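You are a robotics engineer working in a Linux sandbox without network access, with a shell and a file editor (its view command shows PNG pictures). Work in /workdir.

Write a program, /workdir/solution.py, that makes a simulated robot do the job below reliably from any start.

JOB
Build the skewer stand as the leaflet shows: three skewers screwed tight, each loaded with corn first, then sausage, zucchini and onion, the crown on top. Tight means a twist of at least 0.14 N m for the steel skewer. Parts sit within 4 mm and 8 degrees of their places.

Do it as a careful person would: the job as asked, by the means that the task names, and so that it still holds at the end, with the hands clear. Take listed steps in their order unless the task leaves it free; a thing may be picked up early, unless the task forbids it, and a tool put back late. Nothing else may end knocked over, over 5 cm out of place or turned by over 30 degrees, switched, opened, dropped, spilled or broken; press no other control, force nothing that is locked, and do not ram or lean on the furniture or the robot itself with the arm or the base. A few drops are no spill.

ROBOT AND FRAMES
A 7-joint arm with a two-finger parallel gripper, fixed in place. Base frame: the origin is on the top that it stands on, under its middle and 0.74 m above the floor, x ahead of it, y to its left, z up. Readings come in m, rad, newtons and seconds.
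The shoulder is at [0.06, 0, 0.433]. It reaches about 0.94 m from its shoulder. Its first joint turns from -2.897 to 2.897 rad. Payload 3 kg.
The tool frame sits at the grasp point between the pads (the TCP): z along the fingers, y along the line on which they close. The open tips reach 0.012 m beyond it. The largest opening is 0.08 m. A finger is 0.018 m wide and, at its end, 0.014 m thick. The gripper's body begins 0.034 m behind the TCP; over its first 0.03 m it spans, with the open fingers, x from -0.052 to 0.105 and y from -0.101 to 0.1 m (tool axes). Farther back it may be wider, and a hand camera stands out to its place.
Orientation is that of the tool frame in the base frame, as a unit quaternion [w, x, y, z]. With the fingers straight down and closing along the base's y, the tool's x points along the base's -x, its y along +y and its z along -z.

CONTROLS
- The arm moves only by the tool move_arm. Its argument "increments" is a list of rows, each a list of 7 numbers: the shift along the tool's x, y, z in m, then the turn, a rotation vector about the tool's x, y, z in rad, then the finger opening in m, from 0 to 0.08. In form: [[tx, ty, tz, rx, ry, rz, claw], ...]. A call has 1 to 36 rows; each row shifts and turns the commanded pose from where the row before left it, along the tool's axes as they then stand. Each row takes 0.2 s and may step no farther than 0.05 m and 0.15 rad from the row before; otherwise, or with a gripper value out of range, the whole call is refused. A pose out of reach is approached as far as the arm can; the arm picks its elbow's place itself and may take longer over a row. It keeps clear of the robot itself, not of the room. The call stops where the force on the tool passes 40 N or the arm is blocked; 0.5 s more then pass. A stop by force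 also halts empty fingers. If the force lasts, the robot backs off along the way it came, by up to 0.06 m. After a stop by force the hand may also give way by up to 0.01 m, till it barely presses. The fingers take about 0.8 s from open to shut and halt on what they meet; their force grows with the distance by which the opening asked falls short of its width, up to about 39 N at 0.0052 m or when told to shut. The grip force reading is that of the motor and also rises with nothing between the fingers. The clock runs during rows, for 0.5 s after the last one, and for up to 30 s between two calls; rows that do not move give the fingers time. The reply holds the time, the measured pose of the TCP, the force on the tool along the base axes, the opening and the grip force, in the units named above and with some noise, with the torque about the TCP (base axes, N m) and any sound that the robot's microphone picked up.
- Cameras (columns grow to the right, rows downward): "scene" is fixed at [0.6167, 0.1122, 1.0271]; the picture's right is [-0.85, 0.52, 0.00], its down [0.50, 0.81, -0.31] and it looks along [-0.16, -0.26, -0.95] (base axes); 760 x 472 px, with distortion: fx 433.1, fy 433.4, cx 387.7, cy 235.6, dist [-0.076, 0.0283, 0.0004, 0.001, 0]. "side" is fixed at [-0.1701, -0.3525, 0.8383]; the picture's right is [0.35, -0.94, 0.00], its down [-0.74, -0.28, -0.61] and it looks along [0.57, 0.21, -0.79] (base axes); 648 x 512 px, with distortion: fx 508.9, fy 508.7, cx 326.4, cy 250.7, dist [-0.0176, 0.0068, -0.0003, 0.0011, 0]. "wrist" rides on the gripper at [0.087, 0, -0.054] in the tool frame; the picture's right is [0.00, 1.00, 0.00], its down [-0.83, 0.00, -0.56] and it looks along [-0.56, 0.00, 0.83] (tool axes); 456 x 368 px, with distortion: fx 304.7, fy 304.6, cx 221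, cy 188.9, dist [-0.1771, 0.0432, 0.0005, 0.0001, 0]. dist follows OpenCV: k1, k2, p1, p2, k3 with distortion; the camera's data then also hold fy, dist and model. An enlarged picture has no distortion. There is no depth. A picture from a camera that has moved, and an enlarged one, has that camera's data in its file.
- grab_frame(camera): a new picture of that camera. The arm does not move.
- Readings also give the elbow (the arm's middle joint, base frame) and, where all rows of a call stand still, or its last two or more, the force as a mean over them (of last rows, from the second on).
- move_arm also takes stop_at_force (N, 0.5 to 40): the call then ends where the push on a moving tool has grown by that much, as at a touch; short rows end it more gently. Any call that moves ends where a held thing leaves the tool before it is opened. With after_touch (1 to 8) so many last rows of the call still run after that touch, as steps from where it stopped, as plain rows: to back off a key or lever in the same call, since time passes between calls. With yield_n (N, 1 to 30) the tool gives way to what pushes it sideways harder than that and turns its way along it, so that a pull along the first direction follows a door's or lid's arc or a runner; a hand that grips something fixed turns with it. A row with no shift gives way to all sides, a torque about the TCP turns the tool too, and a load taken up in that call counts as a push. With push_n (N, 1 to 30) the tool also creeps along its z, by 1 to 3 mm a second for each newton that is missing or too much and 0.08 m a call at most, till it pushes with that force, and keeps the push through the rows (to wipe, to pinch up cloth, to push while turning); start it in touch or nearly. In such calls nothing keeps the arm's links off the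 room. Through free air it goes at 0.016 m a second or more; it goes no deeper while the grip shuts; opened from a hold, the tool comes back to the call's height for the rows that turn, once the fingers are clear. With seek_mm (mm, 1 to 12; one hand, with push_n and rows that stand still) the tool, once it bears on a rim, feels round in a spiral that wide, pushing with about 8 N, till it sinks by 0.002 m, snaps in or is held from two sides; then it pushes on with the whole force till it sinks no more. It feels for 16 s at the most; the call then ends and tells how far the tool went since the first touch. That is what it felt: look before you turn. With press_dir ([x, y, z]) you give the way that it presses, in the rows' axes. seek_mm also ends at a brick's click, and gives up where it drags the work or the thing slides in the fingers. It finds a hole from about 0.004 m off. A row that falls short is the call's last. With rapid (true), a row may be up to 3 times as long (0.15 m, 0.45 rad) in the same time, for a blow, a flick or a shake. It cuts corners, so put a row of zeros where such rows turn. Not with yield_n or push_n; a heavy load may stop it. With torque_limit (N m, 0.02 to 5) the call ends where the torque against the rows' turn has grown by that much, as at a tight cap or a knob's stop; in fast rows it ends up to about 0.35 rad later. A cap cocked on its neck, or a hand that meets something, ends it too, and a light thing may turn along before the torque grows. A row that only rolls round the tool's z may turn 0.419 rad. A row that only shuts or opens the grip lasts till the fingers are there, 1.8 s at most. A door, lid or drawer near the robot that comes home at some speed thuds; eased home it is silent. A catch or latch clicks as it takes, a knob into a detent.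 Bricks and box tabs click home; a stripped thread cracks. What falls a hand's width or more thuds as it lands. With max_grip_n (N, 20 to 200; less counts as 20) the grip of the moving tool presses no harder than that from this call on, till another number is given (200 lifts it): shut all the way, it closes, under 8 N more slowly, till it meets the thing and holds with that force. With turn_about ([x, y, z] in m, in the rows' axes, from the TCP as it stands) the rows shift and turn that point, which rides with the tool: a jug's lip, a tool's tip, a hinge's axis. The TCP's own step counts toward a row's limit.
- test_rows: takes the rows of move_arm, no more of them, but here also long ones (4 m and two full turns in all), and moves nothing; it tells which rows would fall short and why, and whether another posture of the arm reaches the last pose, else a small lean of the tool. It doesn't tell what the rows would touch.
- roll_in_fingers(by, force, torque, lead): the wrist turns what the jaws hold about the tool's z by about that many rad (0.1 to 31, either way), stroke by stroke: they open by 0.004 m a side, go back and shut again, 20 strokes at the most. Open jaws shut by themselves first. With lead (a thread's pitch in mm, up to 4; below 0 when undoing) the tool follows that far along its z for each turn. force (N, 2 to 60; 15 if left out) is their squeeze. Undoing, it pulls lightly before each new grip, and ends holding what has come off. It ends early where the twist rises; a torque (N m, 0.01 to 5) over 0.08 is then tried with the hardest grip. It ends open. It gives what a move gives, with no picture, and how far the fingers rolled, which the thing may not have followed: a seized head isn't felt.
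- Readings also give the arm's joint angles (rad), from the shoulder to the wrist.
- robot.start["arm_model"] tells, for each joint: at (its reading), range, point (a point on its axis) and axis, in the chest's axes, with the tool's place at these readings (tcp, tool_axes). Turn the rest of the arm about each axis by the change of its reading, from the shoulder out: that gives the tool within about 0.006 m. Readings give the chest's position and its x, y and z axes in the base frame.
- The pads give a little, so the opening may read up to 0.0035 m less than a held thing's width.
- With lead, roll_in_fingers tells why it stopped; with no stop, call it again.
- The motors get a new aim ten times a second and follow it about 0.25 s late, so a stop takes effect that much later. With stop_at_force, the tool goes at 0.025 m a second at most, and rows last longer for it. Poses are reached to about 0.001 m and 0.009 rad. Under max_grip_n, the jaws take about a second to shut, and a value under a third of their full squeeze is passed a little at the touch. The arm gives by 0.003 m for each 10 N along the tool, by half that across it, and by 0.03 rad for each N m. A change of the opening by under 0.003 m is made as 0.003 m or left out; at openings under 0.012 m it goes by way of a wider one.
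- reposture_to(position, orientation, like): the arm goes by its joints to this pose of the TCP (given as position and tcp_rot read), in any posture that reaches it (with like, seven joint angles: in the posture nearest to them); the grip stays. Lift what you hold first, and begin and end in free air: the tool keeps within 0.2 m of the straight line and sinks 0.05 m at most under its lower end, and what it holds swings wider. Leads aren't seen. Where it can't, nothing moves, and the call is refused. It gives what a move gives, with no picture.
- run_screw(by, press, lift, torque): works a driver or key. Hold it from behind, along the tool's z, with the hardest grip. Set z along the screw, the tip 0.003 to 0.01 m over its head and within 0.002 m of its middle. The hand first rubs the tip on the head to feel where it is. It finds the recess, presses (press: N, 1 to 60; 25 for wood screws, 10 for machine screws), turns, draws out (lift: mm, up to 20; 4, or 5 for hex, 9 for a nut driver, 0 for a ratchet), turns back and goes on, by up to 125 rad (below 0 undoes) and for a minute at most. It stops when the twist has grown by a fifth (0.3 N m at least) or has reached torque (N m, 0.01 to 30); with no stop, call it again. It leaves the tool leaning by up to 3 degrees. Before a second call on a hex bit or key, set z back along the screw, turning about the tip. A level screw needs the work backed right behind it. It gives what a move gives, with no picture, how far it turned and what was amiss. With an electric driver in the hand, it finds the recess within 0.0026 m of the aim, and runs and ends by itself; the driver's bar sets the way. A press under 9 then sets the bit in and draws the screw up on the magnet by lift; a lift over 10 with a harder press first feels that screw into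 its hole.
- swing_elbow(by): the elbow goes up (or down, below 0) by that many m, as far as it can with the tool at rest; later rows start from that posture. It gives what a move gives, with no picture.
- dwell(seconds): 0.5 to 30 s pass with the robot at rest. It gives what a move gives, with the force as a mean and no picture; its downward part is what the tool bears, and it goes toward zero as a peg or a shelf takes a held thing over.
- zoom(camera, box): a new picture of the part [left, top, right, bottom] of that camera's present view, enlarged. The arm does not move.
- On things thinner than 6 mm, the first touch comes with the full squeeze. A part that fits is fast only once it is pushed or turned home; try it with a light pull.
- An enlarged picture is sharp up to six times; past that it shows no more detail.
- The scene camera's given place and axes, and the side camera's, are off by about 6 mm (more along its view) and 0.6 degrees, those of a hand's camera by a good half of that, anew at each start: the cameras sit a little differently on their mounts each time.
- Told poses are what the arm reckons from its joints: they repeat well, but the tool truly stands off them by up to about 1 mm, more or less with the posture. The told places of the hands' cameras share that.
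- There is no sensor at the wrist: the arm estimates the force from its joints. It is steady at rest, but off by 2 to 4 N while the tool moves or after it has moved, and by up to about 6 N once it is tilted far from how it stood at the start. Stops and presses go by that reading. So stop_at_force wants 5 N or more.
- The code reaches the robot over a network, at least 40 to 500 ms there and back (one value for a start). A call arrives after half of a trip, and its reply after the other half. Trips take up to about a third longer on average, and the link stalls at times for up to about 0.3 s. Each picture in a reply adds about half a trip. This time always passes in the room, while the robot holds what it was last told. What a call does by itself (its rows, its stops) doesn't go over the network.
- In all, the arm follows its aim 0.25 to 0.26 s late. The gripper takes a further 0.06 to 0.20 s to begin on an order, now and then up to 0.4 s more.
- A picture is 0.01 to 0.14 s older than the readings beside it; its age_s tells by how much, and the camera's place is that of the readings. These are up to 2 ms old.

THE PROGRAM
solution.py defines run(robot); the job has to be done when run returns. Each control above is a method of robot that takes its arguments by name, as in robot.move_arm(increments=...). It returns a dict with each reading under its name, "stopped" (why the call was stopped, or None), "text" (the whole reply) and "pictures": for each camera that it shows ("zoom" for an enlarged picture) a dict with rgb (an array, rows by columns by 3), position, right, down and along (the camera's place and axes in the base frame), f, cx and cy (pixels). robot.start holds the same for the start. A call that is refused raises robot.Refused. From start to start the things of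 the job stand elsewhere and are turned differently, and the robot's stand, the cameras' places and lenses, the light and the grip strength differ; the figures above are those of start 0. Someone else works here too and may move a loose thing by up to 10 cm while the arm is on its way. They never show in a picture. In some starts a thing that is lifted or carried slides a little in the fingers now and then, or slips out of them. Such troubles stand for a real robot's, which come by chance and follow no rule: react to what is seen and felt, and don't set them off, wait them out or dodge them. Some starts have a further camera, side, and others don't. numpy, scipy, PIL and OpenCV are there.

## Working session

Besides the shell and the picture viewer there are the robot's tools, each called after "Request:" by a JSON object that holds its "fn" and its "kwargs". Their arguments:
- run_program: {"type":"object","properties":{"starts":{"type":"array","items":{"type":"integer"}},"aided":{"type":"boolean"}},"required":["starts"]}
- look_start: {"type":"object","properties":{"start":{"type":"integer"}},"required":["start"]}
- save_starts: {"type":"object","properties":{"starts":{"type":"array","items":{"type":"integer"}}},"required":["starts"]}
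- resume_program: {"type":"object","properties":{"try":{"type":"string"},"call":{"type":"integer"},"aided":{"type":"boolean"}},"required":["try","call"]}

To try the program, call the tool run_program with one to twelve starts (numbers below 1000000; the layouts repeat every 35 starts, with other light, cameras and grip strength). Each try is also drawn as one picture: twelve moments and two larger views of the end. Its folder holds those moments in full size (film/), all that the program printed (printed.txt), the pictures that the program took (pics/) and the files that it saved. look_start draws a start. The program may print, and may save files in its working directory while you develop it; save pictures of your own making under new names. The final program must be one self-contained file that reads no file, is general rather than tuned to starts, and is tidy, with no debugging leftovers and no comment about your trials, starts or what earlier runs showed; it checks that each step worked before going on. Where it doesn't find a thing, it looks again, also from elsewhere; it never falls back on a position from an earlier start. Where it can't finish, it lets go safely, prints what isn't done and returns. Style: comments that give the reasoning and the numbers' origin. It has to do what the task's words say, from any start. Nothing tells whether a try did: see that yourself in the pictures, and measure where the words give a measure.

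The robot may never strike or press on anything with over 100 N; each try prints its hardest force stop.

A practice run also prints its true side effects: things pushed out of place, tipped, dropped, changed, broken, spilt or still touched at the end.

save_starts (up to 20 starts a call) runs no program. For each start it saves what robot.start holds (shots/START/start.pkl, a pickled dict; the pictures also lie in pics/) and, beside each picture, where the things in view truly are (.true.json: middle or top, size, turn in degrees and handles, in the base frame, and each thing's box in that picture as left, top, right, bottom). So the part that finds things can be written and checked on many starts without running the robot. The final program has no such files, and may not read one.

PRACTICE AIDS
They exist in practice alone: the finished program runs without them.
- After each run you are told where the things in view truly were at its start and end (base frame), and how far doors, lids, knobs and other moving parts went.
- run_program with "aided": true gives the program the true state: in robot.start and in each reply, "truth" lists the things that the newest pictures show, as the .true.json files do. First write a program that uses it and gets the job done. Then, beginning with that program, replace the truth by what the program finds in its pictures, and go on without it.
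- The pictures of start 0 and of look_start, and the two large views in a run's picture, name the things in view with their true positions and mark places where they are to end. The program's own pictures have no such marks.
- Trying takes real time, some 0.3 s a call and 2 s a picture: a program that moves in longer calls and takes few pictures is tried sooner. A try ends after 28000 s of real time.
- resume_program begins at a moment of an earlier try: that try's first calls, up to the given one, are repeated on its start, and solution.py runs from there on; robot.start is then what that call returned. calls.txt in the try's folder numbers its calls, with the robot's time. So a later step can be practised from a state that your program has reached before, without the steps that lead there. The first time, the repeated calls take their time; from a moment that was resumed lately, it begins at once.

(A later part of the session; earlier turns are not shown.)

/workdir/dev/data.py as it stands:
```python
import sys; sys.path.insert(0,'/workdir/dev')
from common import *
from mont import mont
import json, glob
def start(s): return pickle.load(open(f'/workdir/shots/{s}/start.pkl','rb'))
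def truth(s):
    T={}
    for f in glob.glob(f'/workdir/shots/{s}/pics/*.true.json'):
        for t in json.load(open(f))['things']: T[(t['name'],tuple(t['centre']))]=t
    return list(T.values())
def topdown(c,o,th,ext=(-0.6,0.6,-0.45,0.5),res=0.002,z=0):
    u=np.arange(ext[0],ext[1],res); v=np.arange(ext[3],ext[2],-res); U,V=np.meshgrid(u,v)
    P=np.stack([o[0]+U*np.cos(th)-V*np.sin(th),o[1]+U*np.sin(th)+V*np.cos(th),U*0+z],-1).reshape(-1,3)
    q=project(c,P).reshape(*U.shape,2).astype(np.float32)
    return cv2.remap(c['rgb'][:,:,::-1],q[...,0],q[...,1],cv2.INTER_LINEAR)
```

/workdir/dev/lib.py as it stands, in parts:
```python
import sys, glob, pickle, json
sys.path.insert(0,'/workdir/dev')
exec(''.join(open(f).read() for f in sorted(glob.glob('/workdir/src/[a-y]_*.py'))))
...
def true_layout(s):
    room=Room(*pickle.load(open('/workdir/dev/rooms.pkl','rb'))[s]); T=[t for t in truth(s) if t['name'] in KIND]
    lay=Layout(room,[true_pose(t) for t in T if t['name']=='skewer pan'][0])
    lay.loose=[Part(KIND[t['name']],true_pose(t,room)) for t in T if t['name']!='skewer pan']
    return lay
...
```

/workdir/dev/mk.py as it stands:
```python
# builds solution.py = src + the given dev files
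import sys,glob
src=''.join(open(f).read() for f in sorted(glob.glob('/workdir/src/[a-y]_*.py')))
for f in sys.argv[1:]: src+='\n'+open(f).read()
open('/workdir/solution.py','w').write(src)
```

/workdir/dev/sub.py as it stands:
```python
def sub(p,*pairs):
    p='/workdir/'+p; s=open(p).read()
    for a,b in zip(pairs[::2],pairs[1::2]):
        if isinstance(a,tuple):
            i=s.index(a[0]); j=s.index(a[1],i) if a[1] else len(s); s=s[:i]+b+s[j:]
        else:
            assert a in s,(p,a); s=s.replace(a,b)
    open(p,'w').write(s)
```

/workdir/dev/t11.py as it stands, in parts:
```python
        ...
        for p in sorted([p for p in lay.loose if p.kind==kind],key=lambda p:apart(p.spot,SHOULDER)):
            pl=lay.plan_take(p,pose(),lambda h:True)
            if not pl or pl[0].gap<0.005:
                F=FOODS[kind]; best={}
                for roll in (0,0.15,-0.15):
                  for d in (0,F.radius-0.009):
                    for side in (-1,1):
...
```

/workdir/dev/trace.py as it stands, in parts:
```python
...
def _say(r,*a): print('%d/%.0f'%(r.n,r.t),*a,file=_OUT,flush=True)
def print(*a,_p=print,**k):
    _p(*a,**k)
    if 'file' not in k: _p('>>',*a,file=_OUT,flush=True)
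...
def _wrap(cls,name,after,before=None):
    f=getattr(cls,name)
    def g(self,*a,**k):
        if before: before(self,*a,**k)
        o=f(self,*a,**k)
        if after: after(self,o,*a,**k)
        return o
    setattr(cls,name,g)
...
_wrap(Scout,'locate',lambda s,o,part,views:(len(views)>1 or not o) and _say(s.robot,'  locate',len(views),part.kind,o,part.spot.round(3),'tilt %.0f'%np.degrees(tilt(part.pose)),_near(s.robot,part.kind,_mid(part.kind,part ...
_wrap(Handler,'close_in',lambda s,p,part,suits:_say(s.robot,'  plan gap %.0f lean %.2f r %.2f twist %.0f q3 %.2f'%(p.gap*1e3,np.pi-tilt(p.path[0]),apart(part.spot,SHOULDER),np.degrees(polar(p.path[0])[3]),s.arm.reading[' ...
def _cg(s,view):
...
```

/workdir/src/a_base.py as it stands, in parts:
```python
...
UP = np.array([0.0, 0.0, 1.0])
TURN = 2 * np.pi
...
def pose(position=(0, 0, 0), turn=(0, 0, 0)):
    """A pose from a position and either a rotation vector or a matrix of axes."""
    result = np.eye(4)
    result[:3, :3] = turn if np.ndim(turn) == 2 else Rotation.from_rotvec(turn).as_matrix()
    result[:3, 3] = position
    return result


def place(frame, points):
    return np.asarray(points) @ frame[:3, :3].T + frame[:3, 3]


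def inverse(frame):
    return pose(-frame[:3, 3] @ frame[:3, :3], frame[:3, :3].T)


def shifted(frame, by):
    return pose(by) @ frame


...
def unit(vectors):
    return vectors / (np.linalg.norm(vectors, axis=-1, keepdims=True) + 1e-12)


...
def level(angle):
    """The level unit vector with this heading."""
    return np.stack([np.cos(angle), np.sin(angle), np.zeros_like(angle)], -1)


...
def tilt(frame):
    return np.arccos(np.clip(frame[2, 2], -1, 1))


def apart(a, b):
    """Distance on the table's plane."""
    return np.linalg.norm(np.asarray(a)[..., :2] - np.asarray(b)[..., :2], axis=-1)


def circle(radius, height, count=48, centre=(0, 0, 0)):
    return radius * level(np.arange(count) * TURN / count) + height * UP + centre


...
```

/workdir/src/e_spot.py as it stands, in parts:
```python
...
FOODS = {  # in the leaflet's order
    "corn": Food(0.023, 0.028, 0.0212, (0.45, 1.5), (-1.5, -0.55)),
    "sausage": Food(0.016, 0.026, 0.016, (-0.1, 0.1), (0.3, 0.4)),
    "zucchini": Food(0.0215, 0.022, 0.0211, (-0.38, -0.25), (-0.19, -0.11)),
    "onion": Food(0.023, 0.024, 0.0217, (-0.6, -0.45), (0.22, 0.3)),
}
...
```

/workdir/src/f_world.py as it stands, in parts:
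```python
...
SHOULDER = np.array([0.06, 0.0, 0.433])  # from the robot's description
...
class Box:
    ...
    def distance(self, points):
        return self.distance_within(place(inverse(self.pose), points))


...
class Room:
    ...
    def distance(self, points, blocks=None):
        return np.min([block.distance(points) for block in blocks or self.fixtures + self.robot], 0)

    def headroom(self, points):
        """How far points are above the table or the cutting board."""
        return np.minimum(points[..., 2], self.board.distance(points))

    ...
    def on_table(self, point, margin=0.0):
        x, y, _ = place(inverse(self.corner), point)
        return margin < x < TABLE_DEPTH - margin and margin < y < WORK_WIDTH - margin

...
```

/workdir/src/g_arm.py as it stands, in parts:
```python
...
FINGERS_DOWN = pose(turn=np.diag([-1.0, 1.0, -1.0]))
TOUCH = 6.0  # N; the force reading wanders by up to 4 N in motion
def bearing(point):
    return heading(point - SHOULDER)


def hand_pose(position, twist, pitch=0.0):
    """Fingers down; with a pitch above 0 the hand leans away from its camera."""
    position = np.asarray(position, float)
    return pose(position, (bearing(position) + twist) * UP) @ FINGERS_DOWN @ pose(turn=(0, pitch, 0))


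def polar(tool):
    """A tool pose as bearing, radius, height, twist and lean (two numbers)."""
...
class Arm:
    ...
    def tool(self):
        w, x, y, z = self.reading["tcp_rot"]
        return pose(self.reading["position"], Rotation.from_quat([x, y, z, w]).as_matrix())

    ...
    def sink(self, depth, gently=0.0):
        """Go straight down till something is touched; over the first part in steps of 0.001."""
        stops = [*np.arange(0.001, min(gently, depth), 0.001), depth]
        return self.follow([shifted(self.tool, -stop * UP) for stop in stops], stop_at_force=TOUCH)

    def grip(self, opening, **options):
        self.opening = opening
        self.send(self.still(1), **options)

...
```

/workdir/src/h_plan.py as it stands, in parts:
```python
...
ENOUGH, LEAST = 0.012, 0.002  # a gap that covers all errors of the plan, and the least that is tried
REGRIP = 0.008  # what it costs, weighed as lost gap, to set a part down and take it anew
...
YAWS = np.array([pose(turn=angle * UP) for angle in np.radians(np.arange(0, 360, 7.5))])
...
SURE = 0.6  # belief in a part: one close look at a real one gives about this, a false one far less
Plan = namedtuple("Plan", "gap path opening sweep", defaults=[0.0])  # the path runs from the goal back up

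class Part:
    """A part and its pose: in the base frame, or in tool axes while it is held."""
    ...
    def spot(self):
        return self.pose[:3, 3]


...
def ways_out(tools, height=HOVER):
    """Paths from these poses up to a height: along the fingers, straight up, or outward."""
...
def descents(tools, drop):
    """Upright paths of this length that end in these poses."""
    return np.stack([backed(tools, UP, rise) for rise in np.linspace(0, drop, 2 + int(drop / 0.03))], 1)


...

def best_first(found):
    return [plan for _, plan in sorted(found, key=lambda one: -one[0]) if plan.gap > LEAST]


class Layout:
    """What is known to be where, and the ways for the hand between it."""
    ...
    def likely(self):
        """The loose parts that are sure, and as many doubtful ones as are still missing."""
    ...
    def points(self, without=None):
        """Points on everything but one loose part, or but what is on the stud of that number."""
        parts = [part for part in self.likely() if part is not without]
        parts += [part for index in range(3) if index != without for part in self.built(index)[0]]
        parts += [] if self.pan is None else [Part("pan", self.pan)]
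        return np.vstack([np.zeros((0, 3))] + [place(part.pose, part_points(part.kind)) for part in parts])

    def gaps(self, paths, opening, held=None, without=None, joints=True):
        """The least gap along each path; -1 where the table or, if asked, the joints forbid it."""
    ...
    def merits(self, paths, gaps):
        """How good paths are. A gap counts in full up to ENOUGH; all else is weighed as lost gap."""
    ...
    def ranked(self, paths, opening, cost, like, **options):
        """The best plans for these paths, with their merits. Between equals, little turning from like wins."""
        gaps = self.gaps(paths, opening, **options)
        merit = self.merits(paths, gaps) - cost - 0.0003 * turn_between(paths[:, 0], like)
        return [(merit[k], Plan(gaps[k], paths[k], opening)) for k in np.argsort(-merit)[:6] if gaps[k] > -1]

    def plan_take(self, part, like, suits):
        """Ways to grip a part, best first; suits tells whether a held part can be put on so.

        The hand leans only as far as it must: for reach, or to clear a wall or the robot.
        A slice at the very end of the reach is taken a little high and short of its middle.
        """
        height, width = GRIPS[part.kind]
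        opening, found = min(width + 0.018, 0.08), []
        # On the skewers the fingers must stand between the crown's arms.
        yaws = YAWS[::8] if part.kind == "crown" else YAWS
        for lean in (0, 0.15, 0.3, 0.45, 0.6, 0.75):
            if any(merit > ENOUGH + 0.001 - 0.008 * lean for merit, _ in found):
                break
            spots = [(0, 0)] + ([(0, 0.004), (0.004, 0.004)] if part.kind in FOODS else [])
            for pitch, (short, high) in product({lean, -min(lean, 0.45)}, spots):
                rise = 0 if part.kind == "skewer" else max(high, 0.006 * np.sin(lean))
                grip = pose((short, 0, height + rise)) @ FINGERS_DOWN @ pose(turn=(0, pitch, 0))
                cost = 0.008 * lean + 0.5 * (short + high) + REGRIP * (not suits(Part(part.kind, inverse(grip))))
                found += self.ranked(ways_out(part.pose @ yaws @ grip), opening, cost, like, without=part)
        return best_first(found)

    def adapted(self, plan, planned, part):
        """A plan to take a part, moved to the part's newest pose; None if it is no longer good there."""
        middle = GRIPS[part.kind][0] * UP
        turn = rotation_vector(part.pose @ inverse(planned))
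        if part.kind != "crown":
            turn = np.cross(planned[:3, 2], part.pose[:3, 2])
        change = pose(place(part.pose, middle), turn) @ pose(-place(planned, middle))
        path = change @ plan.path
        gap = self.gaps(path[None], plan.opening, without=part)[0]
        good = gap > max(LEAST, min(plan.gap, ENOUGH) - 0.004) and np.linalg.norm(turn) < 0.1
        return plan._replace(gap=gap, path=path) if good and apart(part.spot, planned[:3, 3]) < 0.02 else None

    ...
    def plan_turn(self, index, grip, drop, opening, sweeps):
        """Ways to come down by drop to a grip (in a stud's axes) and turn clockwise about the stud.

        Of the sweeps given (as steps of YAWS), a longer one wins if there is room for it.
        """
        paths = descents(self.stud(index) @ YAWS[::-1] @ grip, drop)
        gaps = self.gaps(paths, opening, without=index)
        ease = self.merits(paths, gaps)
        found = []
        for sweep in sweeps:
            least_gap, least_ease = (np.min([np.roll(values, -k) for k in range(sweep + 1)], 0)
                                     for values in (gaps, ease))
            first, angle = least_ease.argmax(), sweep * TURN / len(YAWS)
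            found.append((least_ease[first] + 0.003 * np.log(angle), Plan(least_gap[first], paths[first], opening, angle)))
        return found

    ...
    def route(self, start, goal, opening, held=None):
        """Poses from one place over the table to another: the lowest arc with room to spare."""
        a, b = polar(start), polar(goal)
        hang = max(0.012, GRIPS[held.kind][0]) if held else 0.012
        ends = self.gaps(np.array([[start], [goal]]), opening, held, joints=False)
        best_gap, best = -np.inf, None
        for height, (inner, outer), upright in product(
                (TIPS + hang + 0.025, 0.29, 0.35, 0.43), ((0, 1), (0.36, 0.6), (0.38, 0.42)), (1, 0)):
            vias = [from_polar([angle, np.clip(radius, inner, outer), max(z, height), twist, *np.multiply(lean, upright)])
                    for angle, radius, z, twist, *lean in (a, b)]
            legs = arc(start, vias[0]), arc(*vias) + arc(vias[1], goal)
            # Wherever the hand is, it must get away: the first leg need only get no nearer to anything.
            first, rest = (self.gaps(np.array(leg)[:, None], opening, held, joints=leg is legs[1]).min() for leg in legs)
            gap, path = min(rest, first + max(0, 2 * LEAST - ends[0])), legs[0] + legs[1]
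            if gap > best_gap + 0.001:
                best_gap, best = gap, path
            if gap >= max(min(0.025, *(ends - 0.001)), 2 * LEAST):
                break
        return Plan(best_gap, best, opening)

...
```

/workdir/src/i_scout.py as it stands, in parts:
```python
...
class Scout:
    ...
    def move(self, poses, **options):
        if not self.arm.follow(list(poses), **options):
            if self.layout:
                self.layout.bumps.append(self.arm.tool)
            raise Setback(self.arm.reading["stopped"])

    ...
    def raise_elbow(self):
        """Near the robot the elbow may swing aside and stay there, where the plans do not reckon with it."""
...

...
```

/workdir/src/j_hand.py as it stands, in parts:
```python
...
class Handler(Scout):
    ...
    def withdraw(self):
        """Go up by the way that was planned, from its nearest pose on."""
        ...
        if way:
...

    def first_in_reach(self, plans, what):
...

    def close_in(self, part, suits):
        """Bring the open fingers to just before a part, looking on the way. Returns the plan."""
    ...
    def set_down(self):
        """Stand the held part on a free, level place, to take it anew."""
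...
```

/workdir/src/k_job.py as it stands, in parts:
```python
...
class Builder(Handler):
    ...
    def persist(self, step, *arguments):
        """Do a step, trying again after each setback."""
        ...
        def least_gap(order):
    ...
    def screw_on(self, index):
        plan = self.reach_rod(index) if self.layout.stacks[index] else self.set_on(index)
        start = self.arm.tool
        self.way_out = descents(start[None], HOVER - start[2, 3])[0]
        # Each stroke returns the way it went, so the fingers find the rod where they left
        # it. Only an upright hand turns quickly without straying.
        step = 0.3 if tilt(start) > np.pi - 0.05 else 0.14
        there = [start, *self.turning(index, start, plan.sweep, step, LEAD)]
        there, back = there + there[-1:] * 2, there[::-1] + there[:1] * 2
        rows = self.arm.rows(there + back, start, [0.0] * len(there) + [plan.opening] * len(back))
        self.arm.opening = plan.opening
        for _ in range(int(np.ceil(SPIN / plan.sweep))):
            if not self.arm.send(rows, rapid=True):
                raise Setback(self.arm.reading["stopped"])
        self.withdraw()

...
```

View /workdir/start0/pics/000_scene.png

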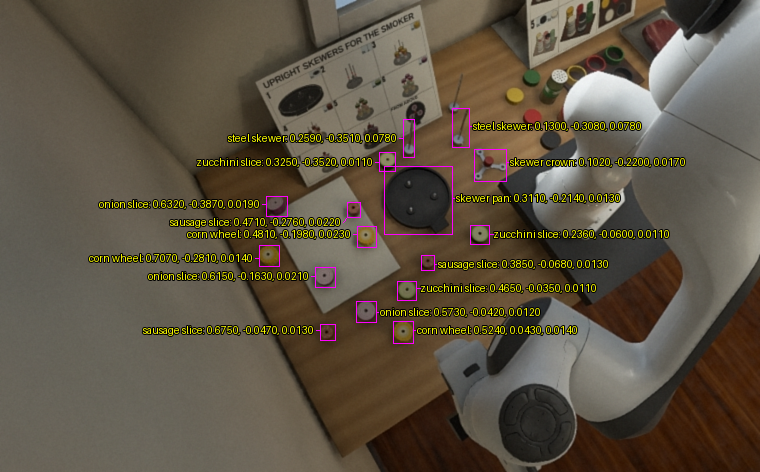

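```bash
cd /workdir; cp -r src src_022; cat > /tmp/e.py <<'EOF'
import sys; sys.path.insert(0,'/workdir/dev')
from sub import sub
sub('src/h_plan.py',
'Plan = namedtuple("Plan", "gap path opening sweep", defaults=[0.0])  # the path runs from the goal back up',
'''# A plan's path runs from its goal back up; its work is the turn or the pull that is made there.
Plan = namedtuple("Plan", "merit gap path opening work", defaults=[None])
Route = namedtuple("Route", "gap path")''',
'''def best_first(found):
    return [plan for _, plan in sorted(found, key=lambda one: -one[0]) if plan.gap > LEAST]
''','''def best_first(plans):
    return sorted((plan for plan in plans if plan.gap > LEAST), key=lambda plan: -plan.merit)
''',
'"""The best plans for these paths, with their merits. Between equals, little turning from like wins."""','"""The best plans for these paths. Between equals, little turning from like wins."""',
'[(merit[k], Plan(gaps[k], paths[k], opening)) for k in np.argsort(-merit)[:6] if gaps[k] > -1]','[Plan(merit[k], gaps[k], paths[k], opening) for k in np.argsort(-merit)[:6]]',
'''    def plan_take(self, part, like, suits):
        """Ways to grip a part, best first; suits tells whether a held part can be put on so.
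''','''    def plan_take(self, part, like, puts=None):
        """Ways to grip a part, best first; puts gives the ways to put on a part that is held so.
''',
'if any(merit > ENOUGH + 0.001 - 0.008 * lean for merit, _ in found):','if any(plan.merit > ENOUGH + 0.001 - 0.008 * lean for plan in found):',
'''                cost = 0.008 * lean + 0.5 * (short + high) + REGRIP * (not suits(Part(part.kind, inverse(grip))))
''','''                cost = 0.008 * lean + 0.5 * (short + high)
                if puts:
                    later = [plan.merit for plan in puts(Part(part.kind, inverse(grip)))]
                    cost += np.clip(ENOUGH - max(later, default=-1), 0, REGRIP)
''',
'''    def adapted(self''','''    def plan_drag(self, part, like):
        """Ways to pull a slice out of a nook with one fingertip on its top, best first.

        The other finger leads, so the hand's wide body stays 0.05 farther out than for a grip.
        """
        radius, height = FOODS[part.kind][:2]
        others, start, rest = cKDTree(self.points(part)), part.pose, self.room.headroom(part.spot + UP)
        pulls = []
        for length, angle in product((0.04, 0.07, 0.1), np.arange(16) * TURN / 16):
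            rims = np.vstack([circle(radius + 0.004, 0.005, 16, part.spot + share * length * level(angle))
                              for share in (0.4, 0.7, 1)])
            if (min(others.query(rims)[0].min(), self.room.distance(rims).min()) > 0.007
                    and np.ptp(self.room.headroom(rims[:, :] + UP)) < 0.001 and all(self.room.on_table(rim) for rim in rims)):
                pulls.append(length * level(angle))
        return pulls

    def adapted(self''',
'found.append((least_ease[first] + 0.003 * np.log(angle), Plan(least_gap[first], paths[first], opening, angle)))',
'found.append(Plan(least_ease[first] + 0.003 * np.log(angle), least_gap[first], paths[first], opening, angle))',
'return Plan(best_gap, best, opening)','return Route(best_gap, best)')
sub('src/k_job.py','plan.sweep','plan.work','suits','puts')
sub('src/j_hand.py','suits','puts')
EOF
python3 /tmp/e.py; cd dev; cat > t40.py <<'EOF'
from lib import *
import time
for s in map(int,sys.argv[1:]):
    lay=true_layout(s); lay.stacks=[['skewer'] for k in range(3)]; lay.loose=[p for p in lay.loose if p.kind!='skewer']
    for kind in FOODS:
        for p in sorted([p for p in lay.loose if p.kind==kind],key=lambda p:apart(p.spot,SHOULDER)):
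            pl=lay.plan_take(p,pose())
            if not pl or pl[0].gap<0.008:
                l=place(inverse(lay.room.corner),p.spot); P0=p.pose
                print(s,kind,f'r{apart(p.spot,SHOULDER):.2f}({l[0]:.3f},{l[1]:.3f})',pl and round(pl[0].gap*1e3))
                t0=time.time()
                for dy in (0.02,0,-0.02,-0.04,-0.06):
                    row=[]
                    for dx in (0,0.02,0.04,0.06,0.08,0.1):
                        p.pose=shifted(P0,lay.room.corner[:3,:3]@(dx,dy,0)); q=lay.plan_take(p,pose()); row.append('%3.0f/%3.0f'%((q[0].gap*1e3,q[0].merit*1e3) if q else (-1,-1)))
                    print('   dy',dy,row)
                print(time.time()-t0); p.pose=P0
            lay.loose.remove(p)
EOF
export OMP_NUM_THREADS=1; (python3 t40.py 2 14 26 > /tmp/a.txt &  python3 t40.py 30 12 17 > /tmp/b.txt; wait); cat /tmp/a.txt /tmp/b.txt
```

```text
2 sausage r0.77(0.091,0.163) []
   dy 0.02 [' -1/ -1', '  8/ -5', '  7/  2', ' 10/  9', ' 10/ 10', '  9/  9']
   dy 0 [' -1/ -1', ' 11/  3', ' 16/ 10', ' 12/ 12', ' 15/ 13', ' 18/ 13']
   dy -0.02 ['  3/ -3', ' 11/  7', ' 14/ 10', ' 22/ 13', ' 22/ 13', ' 20/ 13']
   dy -0.04 [' 12/  6', ' 18/  9', ' 22/ 11', ' 28/ 13', ' 30/ 13', ' 30/ 14']
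   dy -0.06 [' 21/  6', ' 26/  9', ' 28/ 11', ' 30/ 11', ' 30/ 13', ' 30/ 12']
30.60414218902588
14 onion r0.80(0.089,0.189) []
   dy 0.02 [' -1/ -1', ' -1/ -1', ' -1/ -1', ' -1/ -1', ' -1/ -1', ' 12/  7']
   dy 0 [' -1/ -1', ' -1/ -1', ' -1/ -1', ' -1/ -1', '  4/ -3', ' 10/  8']
   dy -0.02 [' -1/ -1', ' -1/ -1', ' -1/ -1', '  5/ -2', ' 13/  6', ' 13/ 10']
   dy -0.04 [' -1/ -1', ' -1/ -1', ' -1/ -1', ' 11/ -2', ' 17/  6', ' 19/  9']
   dy -0.06 [' -1/ -1', ' -1/ -1', '  4/ -8', ' 14/  1', ' 14/  6', ' 16/  7']
34.83142900466919
26 zucchini r0.81(0.076,0.186) []
   dy 0.02 [' -1/ -1', ' -1/ -1', ' -1/ -1', ' -1/ -1', '  5/ -1', '  2/ -7']
   dy 0 [' -1/ -1', ' -1/ -1', ' -1/ -1', '  4/ -7', ' 12/  4', '  9/  8']
   dy -0.02 [' -1/ -1', ' -1/ -1', ' -1/ -1', '  9/ -1', ' 12/  7', ' 16/ 10']
   dy -0.04 [' -1/ -1', ' -1/ -1', '  3/ -8', '  3/ -6', ' 19/  7', ' 16/  9']
   dy -0.06 [' -1/ -1', ' -1/ -1', ' 13/  0', ' 13/  2', ' 16/  7', ' 21/  9']
33.04328465461731
30 onion r0.80(0.106,0.190) []
   dy 0.02 [' -1/ -1', ' -1/ -1', ' -1/ -1', '  8/  3', ' 11/  6', ' 11/  8']
   dy 0 [' -1/ -1', ' -1/ -1', '  7/ -1', ' 10/  8', ' 11/ 11', ' 13/  9']
   dy -0.02 [' -1/ -1', '  7/ -8', ' 11/  5', ' 12/  9', ' 20/ 12', ' 21/ 13']
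   dy -0.04 [' -1/ -1', ' -1/ -1', ' 16/  4', ' 17/  8', ' 28/ 11', ' 29/ 13']
   dy -0.06 [' -1/ -1', '  8/ -3', ' 12/  5', ' 18/  8', ' 19/ 10', ' 25/ 12']
28.9994215965271
12 sausage r0.80(0.246,0.053) 4
   dy 0.02 ['  7/  4', '  7/  2', '  6/  5', '  2/  1', '  2/  2', '  7/  4']
   dy 0 ['  4/ -2', '  4/ -4', '  6/  2', ' -1/ -1', '  2/  0', '  3/  1']
   dy -0.02 ['  2/ -8', '  4/ -2', '  2/ -5', '  2/ -5', '  5/ -1', '  3/ -2']
   dy -0.04 [' -1/ -1', ' -1/ -1', ' -1/ -1', ' -1/ -1', ' -1/ -1', ' -1/ -1']
   dy -0.06 [' -1/ -1', ' -1/ -1', ' -1/ -1', ' -1/ -1', ' -1/ -1', ' -1/ -1']
40.5468475818634
12 onion r0.80(0.104,0.176) []
   dy 0.02 [' -1/ -1', '  3/ -7', '  5/ -1', '  4/  3', ' 12/  6', ' 16/  8']
   dy 0 [' -1/ -1', ' 15/  1', ' 12/  7', ' 14/ 11', ' 16/ 13', ' 22/  8']
   dy -0.02 [' -1/ -1', ' 12/ -1', ' 11/  8', ' 20/ 10', ' 30/ 13', ' 30/  9']
   dy -0.04 ['  4/ -6', ' 10/  1', ' 24/  7', ' 20/ 10', ' 30/ 12', ' 22/ 12']
   dy -0.06 ['  9/ -2', ' 12/  4', ' 30/  8', ' 30/ 10', ' 30/ 11', ' 30/ 13']
25.285051345825195
17 onion r0.78(0.102,0.165) 3
   dy 0.02 [' -1/ -1', '  4/ -6', '  9/  4', '  8/  6', ' 11/  6', ' 14/  8']
   dy 0 ['  3/ -9', ' 12/  6', ' 13/ 11', ' 16/ 12', ' 16/ 13', ' 25/  9']
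   dy -0.02 [' 12/  3', ' 12/  6', ' 22/  9', ' 24/ 11', ' 12/  8', ' 19/ 10']
   dy -0.04 [' 10/  2', ' 12/  4', ' 11/  8', ' 19/ 12', ' 22/ 12', ' 30/ 14']
   dy -0.06 ['  9/ -0', '  3/ -5', '  3/ -2', ' 11/  7', ' 20/ 11', ' 28/ 13']
31.08753728866577
```

```bash
cd /workdir/dev; sed -i 's/lay.plan_take(p,pose(),lambda h:True)/lay.plan_take(p,pose())/; s/for d in (0,F.radius-0.009):/for d in (0,0.007):/; s/for roll in (0,0.15,-0.15):/for roll in (0,0.1,0.2,-0.1):/' t11.py; export OMP_NUM_THREADS=1; (python3 t11.py 2 14 26 25 > /tmp/a.txt &  python3 t11.py 30 12 29 17 > /tmp/b.txt; wait); cat /tmp/a.txt /tmp/b.txt
```

```text
2 sau r0.77(0.091,0.163) 0  g26 p0 t8 | 0d g30 p0 t-165 | 0.1  g30 p0 t-170 | 0.1d g30 p0 t2 | 0.2  g30 p0 t-2 | 0.2d g30 p0 t-3 | -0.1  g21 p0 t-168 | -0.1d g25 p0 t-168
14 oni r0.80(0.089,0.189) 0  g-7 p9 t-166 | 0d g4 p0 t27 | 0.1  g1 p0 t24 | 0.1d g7 p0 t23 | 0.2  g4 p0 t19 | 0.2d g15 p0 t11 | -0.1  g-11 p-9 t35 | -0.1d g-9 p-9 t35
26 zuc r0.81(0.076,0.186) 0  g-3 p-9 t19 | 0d g2 p9 t-170 | 0.1  g2 p9 t-165 | 0.1d g9 p9 t-166 | 0.2  g10 p9 t-170 | 0.2d g13 p9 t-171 | -0.1  g-15 p-9 t31 | -0.1d g-6 p-9 t22
25 zuc r0.80(0.103,0.181) 0  g7 p-9 t26 | 0d g14 p0 t23 | 0.1  g14 p9 t-168 | 0.1d g17 p9 t-168 | 0.2  g17 p-9 t-1 | 0.2d g19 p-9 t-2 | -0.1  g4 p-9 t30 | -0.1d g6 p-9 t30
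30 oni r0.80(0.106,0.190) 0  g13 p0 t31 | 0d g16 p0 t38 | 0.1  g16 p0 t27 | 0.1d g27 p9 t31 | 0.2  g25 p9 t27 | 0.2d g30 p9 t26 | -0.1  g-4 p-9 t47 | -0.1d g12 p0 t41
12 sau r0.80(0.246,0.053) 0  g30 p43 t172 | 0d g27 p43 t-63 | 0.1  g28 p-26 t19 | 0.1d g28 p43 t-53 | 0.2  g26 p43 t160 | 0.2d g25 p43 t172 | -0.1  g30 p-34 t25 | -0.1d g27 p-34 t55
12 oni r0.80(0.104,0.176) 0  g27 p0 t21 | 0d g30 p0 t21 | 0.1  g30 p0 t17 | 0.1d g30 p0 t16 | 0.2  g30 p0 t12 | 0.2d g30 p0 t5 | -0.1  g9 p43 t87 | -0.1d g22 p0 t32
29 oni r0.79(0.072,0.175) 0  g14 p43 t94 | 0d g18 p43 t98 | 0.1  g25 p0 t-166 | 0.1d g28 p0 t-167 | 0.2  g28 p0 t-171 | 0.2d g30 p0 t-172 | -0.1  g13 p43 t85 | -0.1d g16 p43 t89
17 oni r0.78(0.102,0.165) 0  g27 p0 t18 | 0d g30 p0 t18 | 0.1  g30 p0 t-167 | 0.1d g30 p0 t13 | 0.2  g30 p0 t8 | 0.2d g30 p0 t7 | -0.1  g23 p0 t22 | -0.1d g28 p0 t22
```

```bash
cd /workdir; cat > /tmp/e.py <<'EOF'
import sys; sys.path.insert(0,'/workdir/dev')
from sub import sub
sub('src/h_plan.py',
('    def plan_drag(self','    def adapted(self'),
'''    def best_pull(self, part, like):
        """The shift along the table that makes a slice easiest to grip; None if none makes it easier."""
        def ease(shift):
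            trial = Layout(self.room, self.pan)
            trial.stacks, trial.loose = self.stacks, [other for other in self.likely() if other is not part]
            plans = trial.plan_take(Part(part.kind, shifted(part.pose, shift)), like)
            return max([plan.merit for plan in plans], default=-1) - 0.03 * np.linalg.norm(shift)

        others, pulls = cKDTree(self.points(part)), []
        for length, angle in product((0.03, 0.06, 0.09), bearing(part.spot) + np.radians(np.arange(90, 271, 22.5))):
            rims = np.vstack([circle(FOODS[part.kind].radius, 0.005, 16, part.spot + share * length * level(angle))
                              for share in (0.4, 0.7, 1)])
            level_way = np.ptp(self.room.headroom(rims)) < 0.001 or self.room.headroom(rims).min() > 0.0045
            if level_way and min(others.query(rims)[0].min(), self.room.distance(rims).min()) > 0.008:
                pulls.append(length * level(angle))
        eases = [ease(pull) for pull in pulls]
        return pulls[np.argmax(eases)] if max(eases, default=-1) > ease(np.zeros(3)) + 0.003 else None

    def plan_drag(self, part, pull, like):
        """Ways to pull a slice out of a nook with one fingertip on its top, best first.

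        The other finger leads, so the hand's wide body stays 0.05 farther out than for a grip.
        It may start rolled towards that finger, and comes upright as it pulls.
        """
        radius, height = FOODS[part.kind][:2]
        found = []
        for side, roll, pitch in product((-1, 1), (0, 0.1, 0.2), (0, -0.15, 0.15)):
            hand = pose((0, side * 0.04, 0.012 + 0.009 * abs(pitch))) @ FINGERS_DOWN @ pose(turn=(0, pitch, 0))
            strokes = np.stack([
                shifted(part.pose, share * pull) @ YAWS
                @ pose((0, side * (radius - 0.009), height), (-side * roll * max(0, 1 - 3 * share), 0, 0)) @ hand
                for share in np.linspace(0, 1, 7)], 1)
            strokes = strokes[side * strokes[:, -1, :3, 1] @ unit(pull) > 0.5]
            after = np.concatenate([strokes, descents(strokes[:, -1], 0.1)], 1)
            gaps = self.gaps(after.reshape(-1, 1, 4, 4), 0.08, without=part).reshape(len(after), -1).min(1)
            for stroke, gap in zip(strokes, gaps):
                plans = self.ranked(ways_out(stroke[:1]), 0.08, 0.01 * (roll + abs(pitch)), like, without=part) if gap > 0.006 else []
                found += [plan._replace(work=inverse(stroke[0]) @ stroke) for plan in plans]
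        return best_first(found)

''')
sub('src/j_hand.py',
'''    def close_in(self, part, puts):
        """Bring the open fingers to just before a part, looking on the way. Returns the plan."""
        for _ in range(3):
            plan = self.first_in_reach(self.layout.plan_take(part, self.arm.tool, puts), f"grip the {part.kind}")
''','''    def close_in(self, part, planner):
        """Bring the open fingers to just before a part, looking on the way. Returns the plan."""
        for _ in range(3):
            plan = self.first_in_reach(planner(), f"reach the {part.kind}")
''',
'''    def take(self, part, puts):
        plan = self.close_in(part, puts)
''','''    def make_room(self, part):
        """Pull a slice to a better place, if it lies where the hand would hardly get round it."""
        if any(plan.gap > ENOUGH / 2 for plan in self.layout.plan_take(part, self.arm.tool)):
            return
        pull = self.layout.best_pull(part, self.arm.tool)
        if pull is None or not self.layout.plan_drag(part, pull, self.arm.tool):
            return
        plan = self.close_in(part, lambda: self.layout.plan_drag(part, pull, self.arm.tool))
        self.move([shifted(plan.path[0], 0.01 * UP)])
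        self.arm.sink(0.016)
        self.move(self.arm.tool @ plan.work[1:], push_n=TOUCH)
        part.pose, part.seen_from = shifted(part.pose, pull), np.inf
        self.way_out = descents(self.arm.tool[None], 0.1)[0]
        self.withdraw()

    def take(self, part, puts):
        if part.kind in FOODS:
            self.make_room(part)
        plan = self.close_in(part, lambda: self.layout.plan_take(part, self.arm.tool, puts))
''')
sub('dev/trace.py',"lambda s,p,part,suits:","lambda s,p,part,*a:")
EOF
python3 /tmp/e.py; cd dev; cat > t41.py <<'EOF'
from lib import *
import time
for s in map(int,sys.argv[1:]):
    lay=true_layout(s); lay.stacks=[['skewer'] for k in range(3)]; lay.loose=[p for p in lay.loose if p.kind!='skewer']; like=hand_pose((0.4,0,0.3),0)
    for kind in FOODS:
        for p in sorted([p for p in lay.loose if p.kind==kind],key=lambda p:apart(p.spot,SHOULDER)):
            pl=lay.plan_take(p,like)
            if not any(q.gap>ENOUGH/2 for q in pl):
                l=place(inverse(lay.room.corner),p.spot); t0=time.time()
                pull=lay.best_pull(p,like); t1=time.time(); D=[] if pull is None else lay.plan_drag(p,pull,like); t2=time.time()
                if pull is not None: p.pose=shifted(p.pose,pull); q=lay.plan_take(p,like)
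                print(s,kind,f'({l[0]:.3f},{l[1]:.3f})',pl and round(pl[0].gap*1e3),'pull',None if pull is None else (pull@lay.room.corner[:3,:3])[:2].round(3),'drag',D and 'g%.0f lean %.2f tw %.0f'%(D[0].gap*1e3,np.pi-tilt(D[0].path[0]),np.degrees(polar(D[0].path[0])[3])),'then',pull is not None and q and round(q[0].gap*1e3),'%.0f+%.0fs'%(t1-t0,t2-t1),flush=True)
            lay.loose.remove(p)
EOF
export OMP_NUM_THREADS=1; (python3 t41.py 2 14 26 25 10 11 13 > /tmp/a.txt &  python3 t41.py 30 12 17 29 16 18 22 24 > /tmp/b.txt; wait); cat /tmp/a.txt /tmp/b.txt
```

```text
2 sausage (0.091,0.163) [] pull [ 0.057 -0.019] drag g18 lean 0.00 tw 15 then 22 45+1s
14 onion (0.089,0.189) [] pull [ 0.087 -0.024] drag g11 lean 0.20 tw 27 then 13 15+0s
26 zucchini (0.076,0.186) [] pull [ 0.084 -0.032] drag g12 lean 0.25 tw 10 then 12 18+0s
25 zucchini (0.103,0.181) [] pull [0.06  0.005] drag g14 lean 0.18 tw 8 then 14 28+1s
13 onion (0.212,0.501) 3 pull [0.028 0.011] drag g24 lean 0.15 tw -39 then 14 30+1s
30 onion (0.106,0.190) [] pull [ 0.06  -0.004] drag g23 lean 0.20 tw 38 then 12 12+1s
12 onion (0.104,0.176) [] pull [ 0.06  -0.002] drag g19 lean 0.10 tw 36 then 12 24+1s
17 onion (0.102,0.165) 3 pull [0.06  0.001] drag g27 lean 0.10 tw 25 then 15 28+1s
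29 onion (0.072,0.175) [] pull [ 0.089 -0.011] drag g18 lean 0.18 tw 11 then 19 30+1s
24 onion (0.233,0.350) 4 pull [0.013 0.027] drag g24 lean 0.00 tw -44 then 15 15+1s
```

```bash
cd /workdir; cat > /tmp/e.py <<'EOF'
import sys; sys.path.insert(0,'/workdir/dev')
from sub import sub
sub('src/h_plan.py',
'''            level_way = np.ptp(self.room.headroom(rims)) < 0.001 or self.room.headroom(rims).min() > 0.0045
''','''            level_way = np.ptp(self.room.headroom(rims)) < 0.001
''')
EOF
python3 /tmp/e.py; cat > dev/e17.py <<'EOF'
def _build(self):
    self.persist(self.survey); L=self.layout
    hard=[p for p in L.likely() if p.kind in FOODS and not any(q.gap>ENOUGH/2 for q in L.plan_take(p,self.arm.tool))]
    for p in hard:
        _say(self.robot,'HARD',p.kind,p.spot.round(3)); self.raise_elbow()
        self.make_room(p); _say(self.robot,'dragged, expected',p.spot.round(3),'F',self.arm.reading['wrist_force'])
        self.take(p,None); self.set_down()
Builder.build=_build
_wrap(Arm,'follow',lambda a,o,poses,**k:'push_n' in k and _say(a.robot,'  pushed from',poses[0][:3,3].round(4),'to',poses[-1][:3,3].round(4),'is',a.tool[:3,3].round(4),a.reading['wrist_force']))
EOF
python3 dev/mk.py dev/trace.py dev/e17.py
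```

```text
(no output)
```

Request:
{"fn": "run_program", "kwargs": {"starts": [2,14,26,29], "aided": true}}

```text
start 2: the program ran to its end; ended at 154 s after 71 calls; force stops 0; side effects: none; picture: runs/023_start2/film.png
truly, at the start (base frame, m): skewer pan middle [0.42, 0.047, 0.013], turned -135.0 degrees; corn wheel middle [0.63, 0.393, 0.014], turned -60.0 degrees; sausage slice middle [0.826, 0.053, 0.013], turned -176.0 degrees; zucchini slice middle [0.599, 0.282, 0.02], turned 29.0 degrees; onion slice middle [0.678, 0.197, 0.021], turned -118.0 degrees; corn wheel middle [0.607, 0.064, 0.023], turned 179.0 degrees; sausage slice middle [0.293, 0.243, 0.013], turned 33.0 degrees; zucchini slice middle [0.526, 0.435, 0.011], turned 20.0 degrees; onion slice middle [0.541, 0.237, 0.021], turned 38.0 degrees; corn wheel middle [0.286, 0.005, 0.014], turned 133.0 degrees; sausage slice middle [0.47, -0.088, 0.013], turned -176.0 degrees; zucchini slice middle [0.548, 0.142, 0.02], turned 17.0 degrees; onion slice middle [0.733, 0.285, 0.012], turned -179.0 degrees; skewer crown middle [0.327, -0.081, 0.017], turned -123.0 degrees; steel skewer middle [0.409, -0.12, 0.078], turned -120.0 degrees; steel skewer middle [0.35, -0.183, 0.078], turned -138.0 degrees
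truly, at the end (base frame, m): skewer pan middle [0.42, 0.047, 0.013], turned -135.0 degrees; corn wheel middle [0.63, 0.393, 0.014], turned -60.0 degrees; sausage slice middle [0.826, 0.052, 0.013], turned 173.0 degrees; zucchini slice middle [0.599, 0.282, 0.02], turned 29.0 degrees; onion slice middle [0.678, 0.197, 0.021], turned -118.0 degrees; corn wheel middle [0.607, 0.064, 0.023], turned 179.0 degrees; sausage slice middle [0.293, 0.243, 0.013], turned 33.0 degrees; zucchini slice middle [0.526, 0.435, 0.011], turned 20.0 degrees; onion slice middle [0.541, 0.237, 0.021], turned 38.0 degrees; corn wheel middle [0.286, 0.005, 0.014], turned 133.0 degrees; sausage slice middle [0.47, -0.088, 0.013], turned -176.0 degrees; zucchini slice middle [0.548, 0.142, 0.02], turned 17.0 degrees; onion slice middle [0.733, 0.285, 0.012], turned -179.0 degrees; skewer crown middle [0.327, -0.081, 0.017], turned -123.0 degrees; steel skewer middle [0.409, -0.12, 0.078], turned -120.0 degrees; steel skewer middle [0.35, -0.183, 0.078], turned -138.0 degrees
Stopped: the sausage is not where it was

start 14: the program ran to its end; ended at 219 s after 88 calls; force stops 0; side effects: none; picture: runs/023_start14/film.png
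truly, at the start (base frame, m): skewer pan middle [0.305, 0.389, 0.013], turned -91.0 degrees; corn wheel middle [0.482, 0.717, 0.014], turned -99.0 degrees; sausage slice middle [0.356, 0.669, 0.022], turned -40.0 degrees; zucchini slice middle [0.362, 0.776, 0.011], turned -57.0 degrees; onion slice middle [0.557, 0.633, 0.012], turned -177.0 degrees; corn wheel middle [0.06, 0.607, 0.014], turned 29.0 degrees; sausage slice middle [0.094, 0.456, 0.013], turned 117.0 degrees; zucchini slice middle [0.032, 0.701, 0.011], turned -20.0 degrees; onion slice middle [0.27, 0.601, 0.021], turned 148.0 degrees; corn wheel middle [0.175, 0.532, 0.023], turned -10.0 degrees; sausage slice middle [0.253, 0.723, 0.019], turned 142.0 degrees; zucchini slice middle [0.086, 0.373, 0.011], turned 115.0 degrees; onion slice middle [0.395, 0.53, 0.021], turned 41.0 degrees; skewer crown middle [0.199, 0.156, 0.017], turned -110.0 degrees; steel skewer middle [0.396, 0.222, 0.078], turned -53.0 degrees; steel skewer middle [0.344, 0.162, 0.078], turned -104.0 degrees
truly, at the end (base frame, m): skewer pan middle [0.305, 0.389, 0.013], turned -91.0 degrees; corn wheel middle [0.482, 0.717, 0.014], turned -99.0 degrees; sausage slice middle [0.356, 0.669, 0.022], turned -40.0 degrees; zucchini slice middle [0.362, 0.776, 0.011], turned -57.0 degrees; onion slice middle [0.557, 0.633, 0.012], turned -177.0 degrees; corn wheel middle [0.06, 0.607, 0.014], turned 29.0 degrees; sausage slice middle [0.094, 0.456, 0.013], turned 117.0 degrees; zucchini slice middle [0.032, 0.701, 0.011], turned -20.0 degrees; onion slice middle [0.27, 0.601, 0.021], turned 148.0 degrees; corn wheel middle [0.175, 0.532, 0.023], turned -10.0 degrees; sausage slice middle [0.253, 0.723, 0.019], turned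 142.0 degrees; zucchini slice middle [0.086, 0.373, 0.011], turned 115.0 degrees; onion slice middle [0.395, 0.53, 0.021], turned 41.0 degrees; skewer crown middle [0.199, 0.156, 0.017], turned -110.0 degrees; steel skewer middle [0.396, 0.222, 0.078], turned -53.0 degrees; steel skewer middle [0.344, 0.162, 0.078], turned -104.0 degrees
Stopped: there is no way to reach the onion

start 26: the program ran to its end; ended at 169 s after 73 calls; force stops 0; side effects: none; picture: runs/023_start26/film.png
truly, at the start (base frame, m): skewer pan middle [0.38, -0.263, 0.013], turned 180.0 degrees; corn wheel middle [0.769, -0.432, 0.014], turned -160.0 degrees; sausage slice middle [0.764, -0.262, 0.013], turned -98.0 degrees; zucchini slice middle [0.569, -0.121, 0.016], turned -44.0 degrees; onion slice middle [0.442, -0.399, 0.012], turned -91.0 degrees; corn wheel middle [0.595, -0.256, 0.023], turned 51.0 degrees; sausage slice middle [0.479, -0.094, 0.013], turned 79.0 degrees; zucchini slice middle [0.658, -0.552, 0.011], turned -70.0 degrees; onion slice middle [0.627, -0.329, 0.021], turned 163.0 degrees; corn wheel middle [0.535, -0.374, 0.023], turned -70.0 degrees; sausage slice middle [0.78, -0.089, 0.013], turned 149.0 degrees; zucchini slice middle [0.6, 0.006, 0.011], turned 89.0 degrees; onion slice middle [0.408, -0.068, 0.012], turned 106.0 degrees; skewer crown middle [0.21, -0.218, 0.017], turned 150.0 degrees; steel skewer middle [0.256, -0.309, 0.078], turned -178.0 degrees; steel skewer middle [0.252, -0.367, 0.078], turned 169.0 degrees
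truly, at the end (base frame, m): skewer pan middle [0.38, -0.263, 0.013], turned 180.0 degrees; corn wheel middle [0.769, -0.432, 0.014], turned -160.0 degrees; sausage slice middle [0.764, -0.262, 0.013], turned -98.0 degrees; zucchini slice middle [0.569, -0.121, 0.016], turned -44.0 degrees; onion slice middle [0.442, -0.399, 0.012], turned -91.0 degrees; corn wheel middle [0.595, -0.256, 0.023], turned 51.0 degrees; sausage slice middle [0.479, -0.094, 0.013], turned 79.0 degrees; zucchini slice middle [0.684, -0.509, 0.021], turned -22.0 degrees; onion slice middle [0.627, -0.329, 0.021], turned 163.0 degrees; corn wheel middle [0.535, -0.374, 0.023], turned -70.0 degrees; sausage slice middle [0.78, -0.089, 0.013], turned 149.0 degrees; zucchini slice middle [0.6, 0.006, 0.011], turned 89.0 degrees; onion slice middle [0.408, -0.068, 0.012], turned 106.0 degrees; skewer crown middle [0.21, -0.218, 0.017], turned 150.0 degrees; steel skewer middle [0.256, -0.309, 0.078], turned -178.0 degrees; steel skewer middle [0.252, -0.367, 0.078], turned 169.0 degrees
Stopped: the zucchini is not where it was

start 29: the program ran to its end; ended at 149 s after 68 calls; force stops 0; side effects: none; picture: runs/023_start29/film.png
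truly, at the start (base frame, m): skewer pan middle [0.277, -0.305, 0.013], turned -176.0 degrees; corn wheel middle [0.347, -0.029, 0.014], turned 61.0 degrees; sausage slice middle [0.42, -0.054, 0.013], turned 115.0 degrees; zucchini slice middle [0.672, -0.337, 0.011], turned 147.0 degrees; onion slice middle [0.527, -0.5, 0.017], turned 0.0 degrees; corn wheel middle [0.448, -0.208, 0.023], turned 51.0 degrees; sausage slice middle [0.605, -0.387, 0.022], turned 77.0 degrees; zucchini slice middle [0.537, -0.33, 0.02], turned 150.0 degrees; onion slice middle [0.554, -0.621, 0.012], turned 48.0 degrees; corn wheel middle [0.591, -0.246, 0.023], turned -15.0 degrees; sausage slice middle [0.299, -0.119, 0.013], turned -157.0 degrees; zucchini slice middle [0.607, -0.45, 0.02], turned -150.0 degrees; onion slice middle [0.454, -0.45, 0.021], turned 107.0 degrees; skewer crown middle [0.079, -0.23, 0.017], turned -147.0 degrees; steel skewer middle [0.116, -0.387, 0.078], turned -179.0 degrees; steel skewer middle [0.102, -0.45, 0.078], turned 153.0 degrees
truly, at the end (base frame, m): skewer pan middle [0.277, -0.305, 0.013], turned -176.0 degrees; corn wheel middle [0.347, -0.029, 0.014], turned 61.0 degrees; sausage slice middle [0.42, -0.054, 0.013], turned 115.0 degrees; zucchini slice middle [0.672, -0.337, 0.011], turned 147.0 degrees; onion slice middle [0.527, -0.5, 0.017], turned 0.0 degrees; corn wheel middle [0.448, -0.208, 0.023], turned 51.0 degrees; sausage slice middle [0.605, -0.387, 0.022], turned 77.0 degrees; zucchini slice middle [0.537, -0.33, 0.02], turned 150.0 degrees; onion slice middle [0.561, -0.614, 0.012], turned 48.0 degrees; corn wheel middle [0.591, -0.246, 0.023], turned -15.0 degrees; sausage slice middle [0.299, -0.119, 0.013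], turned -157.0 degrees; zucchini slice middle [0.607, -0.45, 0.02], turned -150.0 degrees; onion slice middle [0.454, -0.45, 0.021], turned 107.0 degrees; skewer crown middle [0.079, -0.23, 0.017], turned -147.0 degrees; steel skewer middle [0.116, -0.387, 0.078], turned -179.0 degrees; steel skewer middle [0.102, -0.45, 0.078], turned 153.0 degrees
Stopped: the onion is not where it was
```

```bash
cd /workdir; for s in 2 14 26 29; do echo == $s; cat runs/023_start$s/trace.txt | cut -c1-220; done
```

```text
== 2
56/84 surveyed; seat [1.7 0.4 6.5] pan [0.4281 0.039 ] true-est [ 0.2 -0.2  0. ] tilt 0 {'skewer': [1.0, 1.0, 1.0, 0.9], 'corn': [1.0, 0.7, 1.0], 'sausage': [1.0, 1.0, 1.0], 'zucchini': [1.0, 1.0, 1.0], 'onion': [1.0, 1.
56/84 HARD sausage [0.824 0.054 0.   ]
57/106   reposture from [-0.75 -0.52  0.86  2.62  0.49  0.94  0.62]
64/145   locate 2 sausage True [ 0.827  0.053 -0.002] tilt 0 true-est [-1.  -0.1  2.5] tilt 0
64/145   plan gap 17 lean 0.00 r 0.77 twist 15 q3 0.43
66/147   ! stopped in row 1: touch z 0.0381 F [-0.1, -0.6, 1.4]
67/149   pushed from [0.8046 0.105  0.0381] to [0.7824 0.1498 0.038 ] is [0.7826 0.1503 0.0326] [0.0, -2.1, -0.6]
68/151 dragged, expected [ 0.8    0.107 -0.002] F [-0.8, -0.1, -0.4]
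>> Stopped: the sausage is not where it was
71/154 END real 199 cpu 83
== 14
88/219 surveyed; seat [-0.5  1.1  0.2] pan [0.3163 0.3891] true-est [ 0.4 -0.3 -0. ] tilt 0 {'skewer': [1.0, 1.0, 1.0, 1.0, 0.1], 'corn': [1.0, 1.0, 1.0], 'sausage': [1.0, 1.0, 0.4], 'zucchini': [1.0, 1.0, 1.0, 0.1, 1.0,
88/219 HARD onion [0.554 0.633 0.   ]
88/219 dragged, expected [0.554 0.633 0.   ] F [-0.2, 1.9, 0.8]
>> Stopped: there is no way to reach the onion
88/219 END real 206 cpu 58
== 26
58/100 surveyed; seat [-0.2  1.1 -1.6] pan [ 0.3802 -0.2745] true-est [-0.2 -0.2  0. ] tilt 0 {'skewer': [1.0, 1.0, 0.8, 0.0], 'corn': [1.0, 1.0, 1.0], 'sausage': [1.0, 1.0, 1.0], 'zucchini': [1.0, 1.0, 1.0, 0.1], 'onion
58/100 HARD zucchini [ 0.657 -0.548  0.   ]
59/115   reposture from [ 0.18 -0.54 -0.89  2.62 -0.51  0.95  1.39]
66/154   locate 2 zucchini True [ 0.659 -0.552 -0.002] tilt 0 true-est [-0.6  0.2  1.8] tilt 0
66/154   plan gap 8 lean 0.25 r 0.81 twist 25 q3 0.40
68/157   ! stopped in row 1: touch z 0.0268 F [-0.5, -1.4, 1.3]
69/159   pushed from [ 0.6782 -0.486   0.0309] to [ 0.7035 -0.4166  0.0347] is [ 0.7045 -0.4184  0.0281] [-1.3, -1.5, 1.1]
70/161 dragged, expected [ 0.69  -0.468 -0.002] F [-1.6, -1.5, 0.0]
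>> Stopped: the zucchini is not where it was
73/168 END real 178 cpu 54
== 29
56/99 surveyed; seat [-1.2  3.6  5.5] pan [ 0.2789 -0.3158] true-est [-0.9 -0.8  0. ] tilt 0 {'skewer': [1.0, 1.0, 1.0, 0.0], 'corn': [1.0, 1.0, 1.0], 'sausage': [1.0, 1.0, 1.0], 'zucchini': [1.0, 1.0, 1.0], 'onion': [1.
56/99 HARD onion [ 0.555 -0.618  0.   ]
61/137   locate 2 onion True [ 0.555 -0.621 -0.001] tilt 0 true-est [-1.3 -0.5  1.1] tilt 0
61/137   plan gap 15 lean 0.25 r 0.79 twist 11 q3 -0.31
63/140   ! stopped in row 1: touch z 0.0292 F [-0.4, -1.6, 1.7]
64/142   pushed from [ 0.5962 -0.5642  0.0333] to [ 0.6319 -0.4996  0.0369] is [ 0.6322 -0.5012  0.0271] [-1.4, -1.1, 1.0]
65/144 dragged, expected [ 0.599 -0.542 -0.001] F [0.2, -1.5, 0.4]
>> Stopped: the onion is not where it was
68/148 END real 171 cpu 55
```

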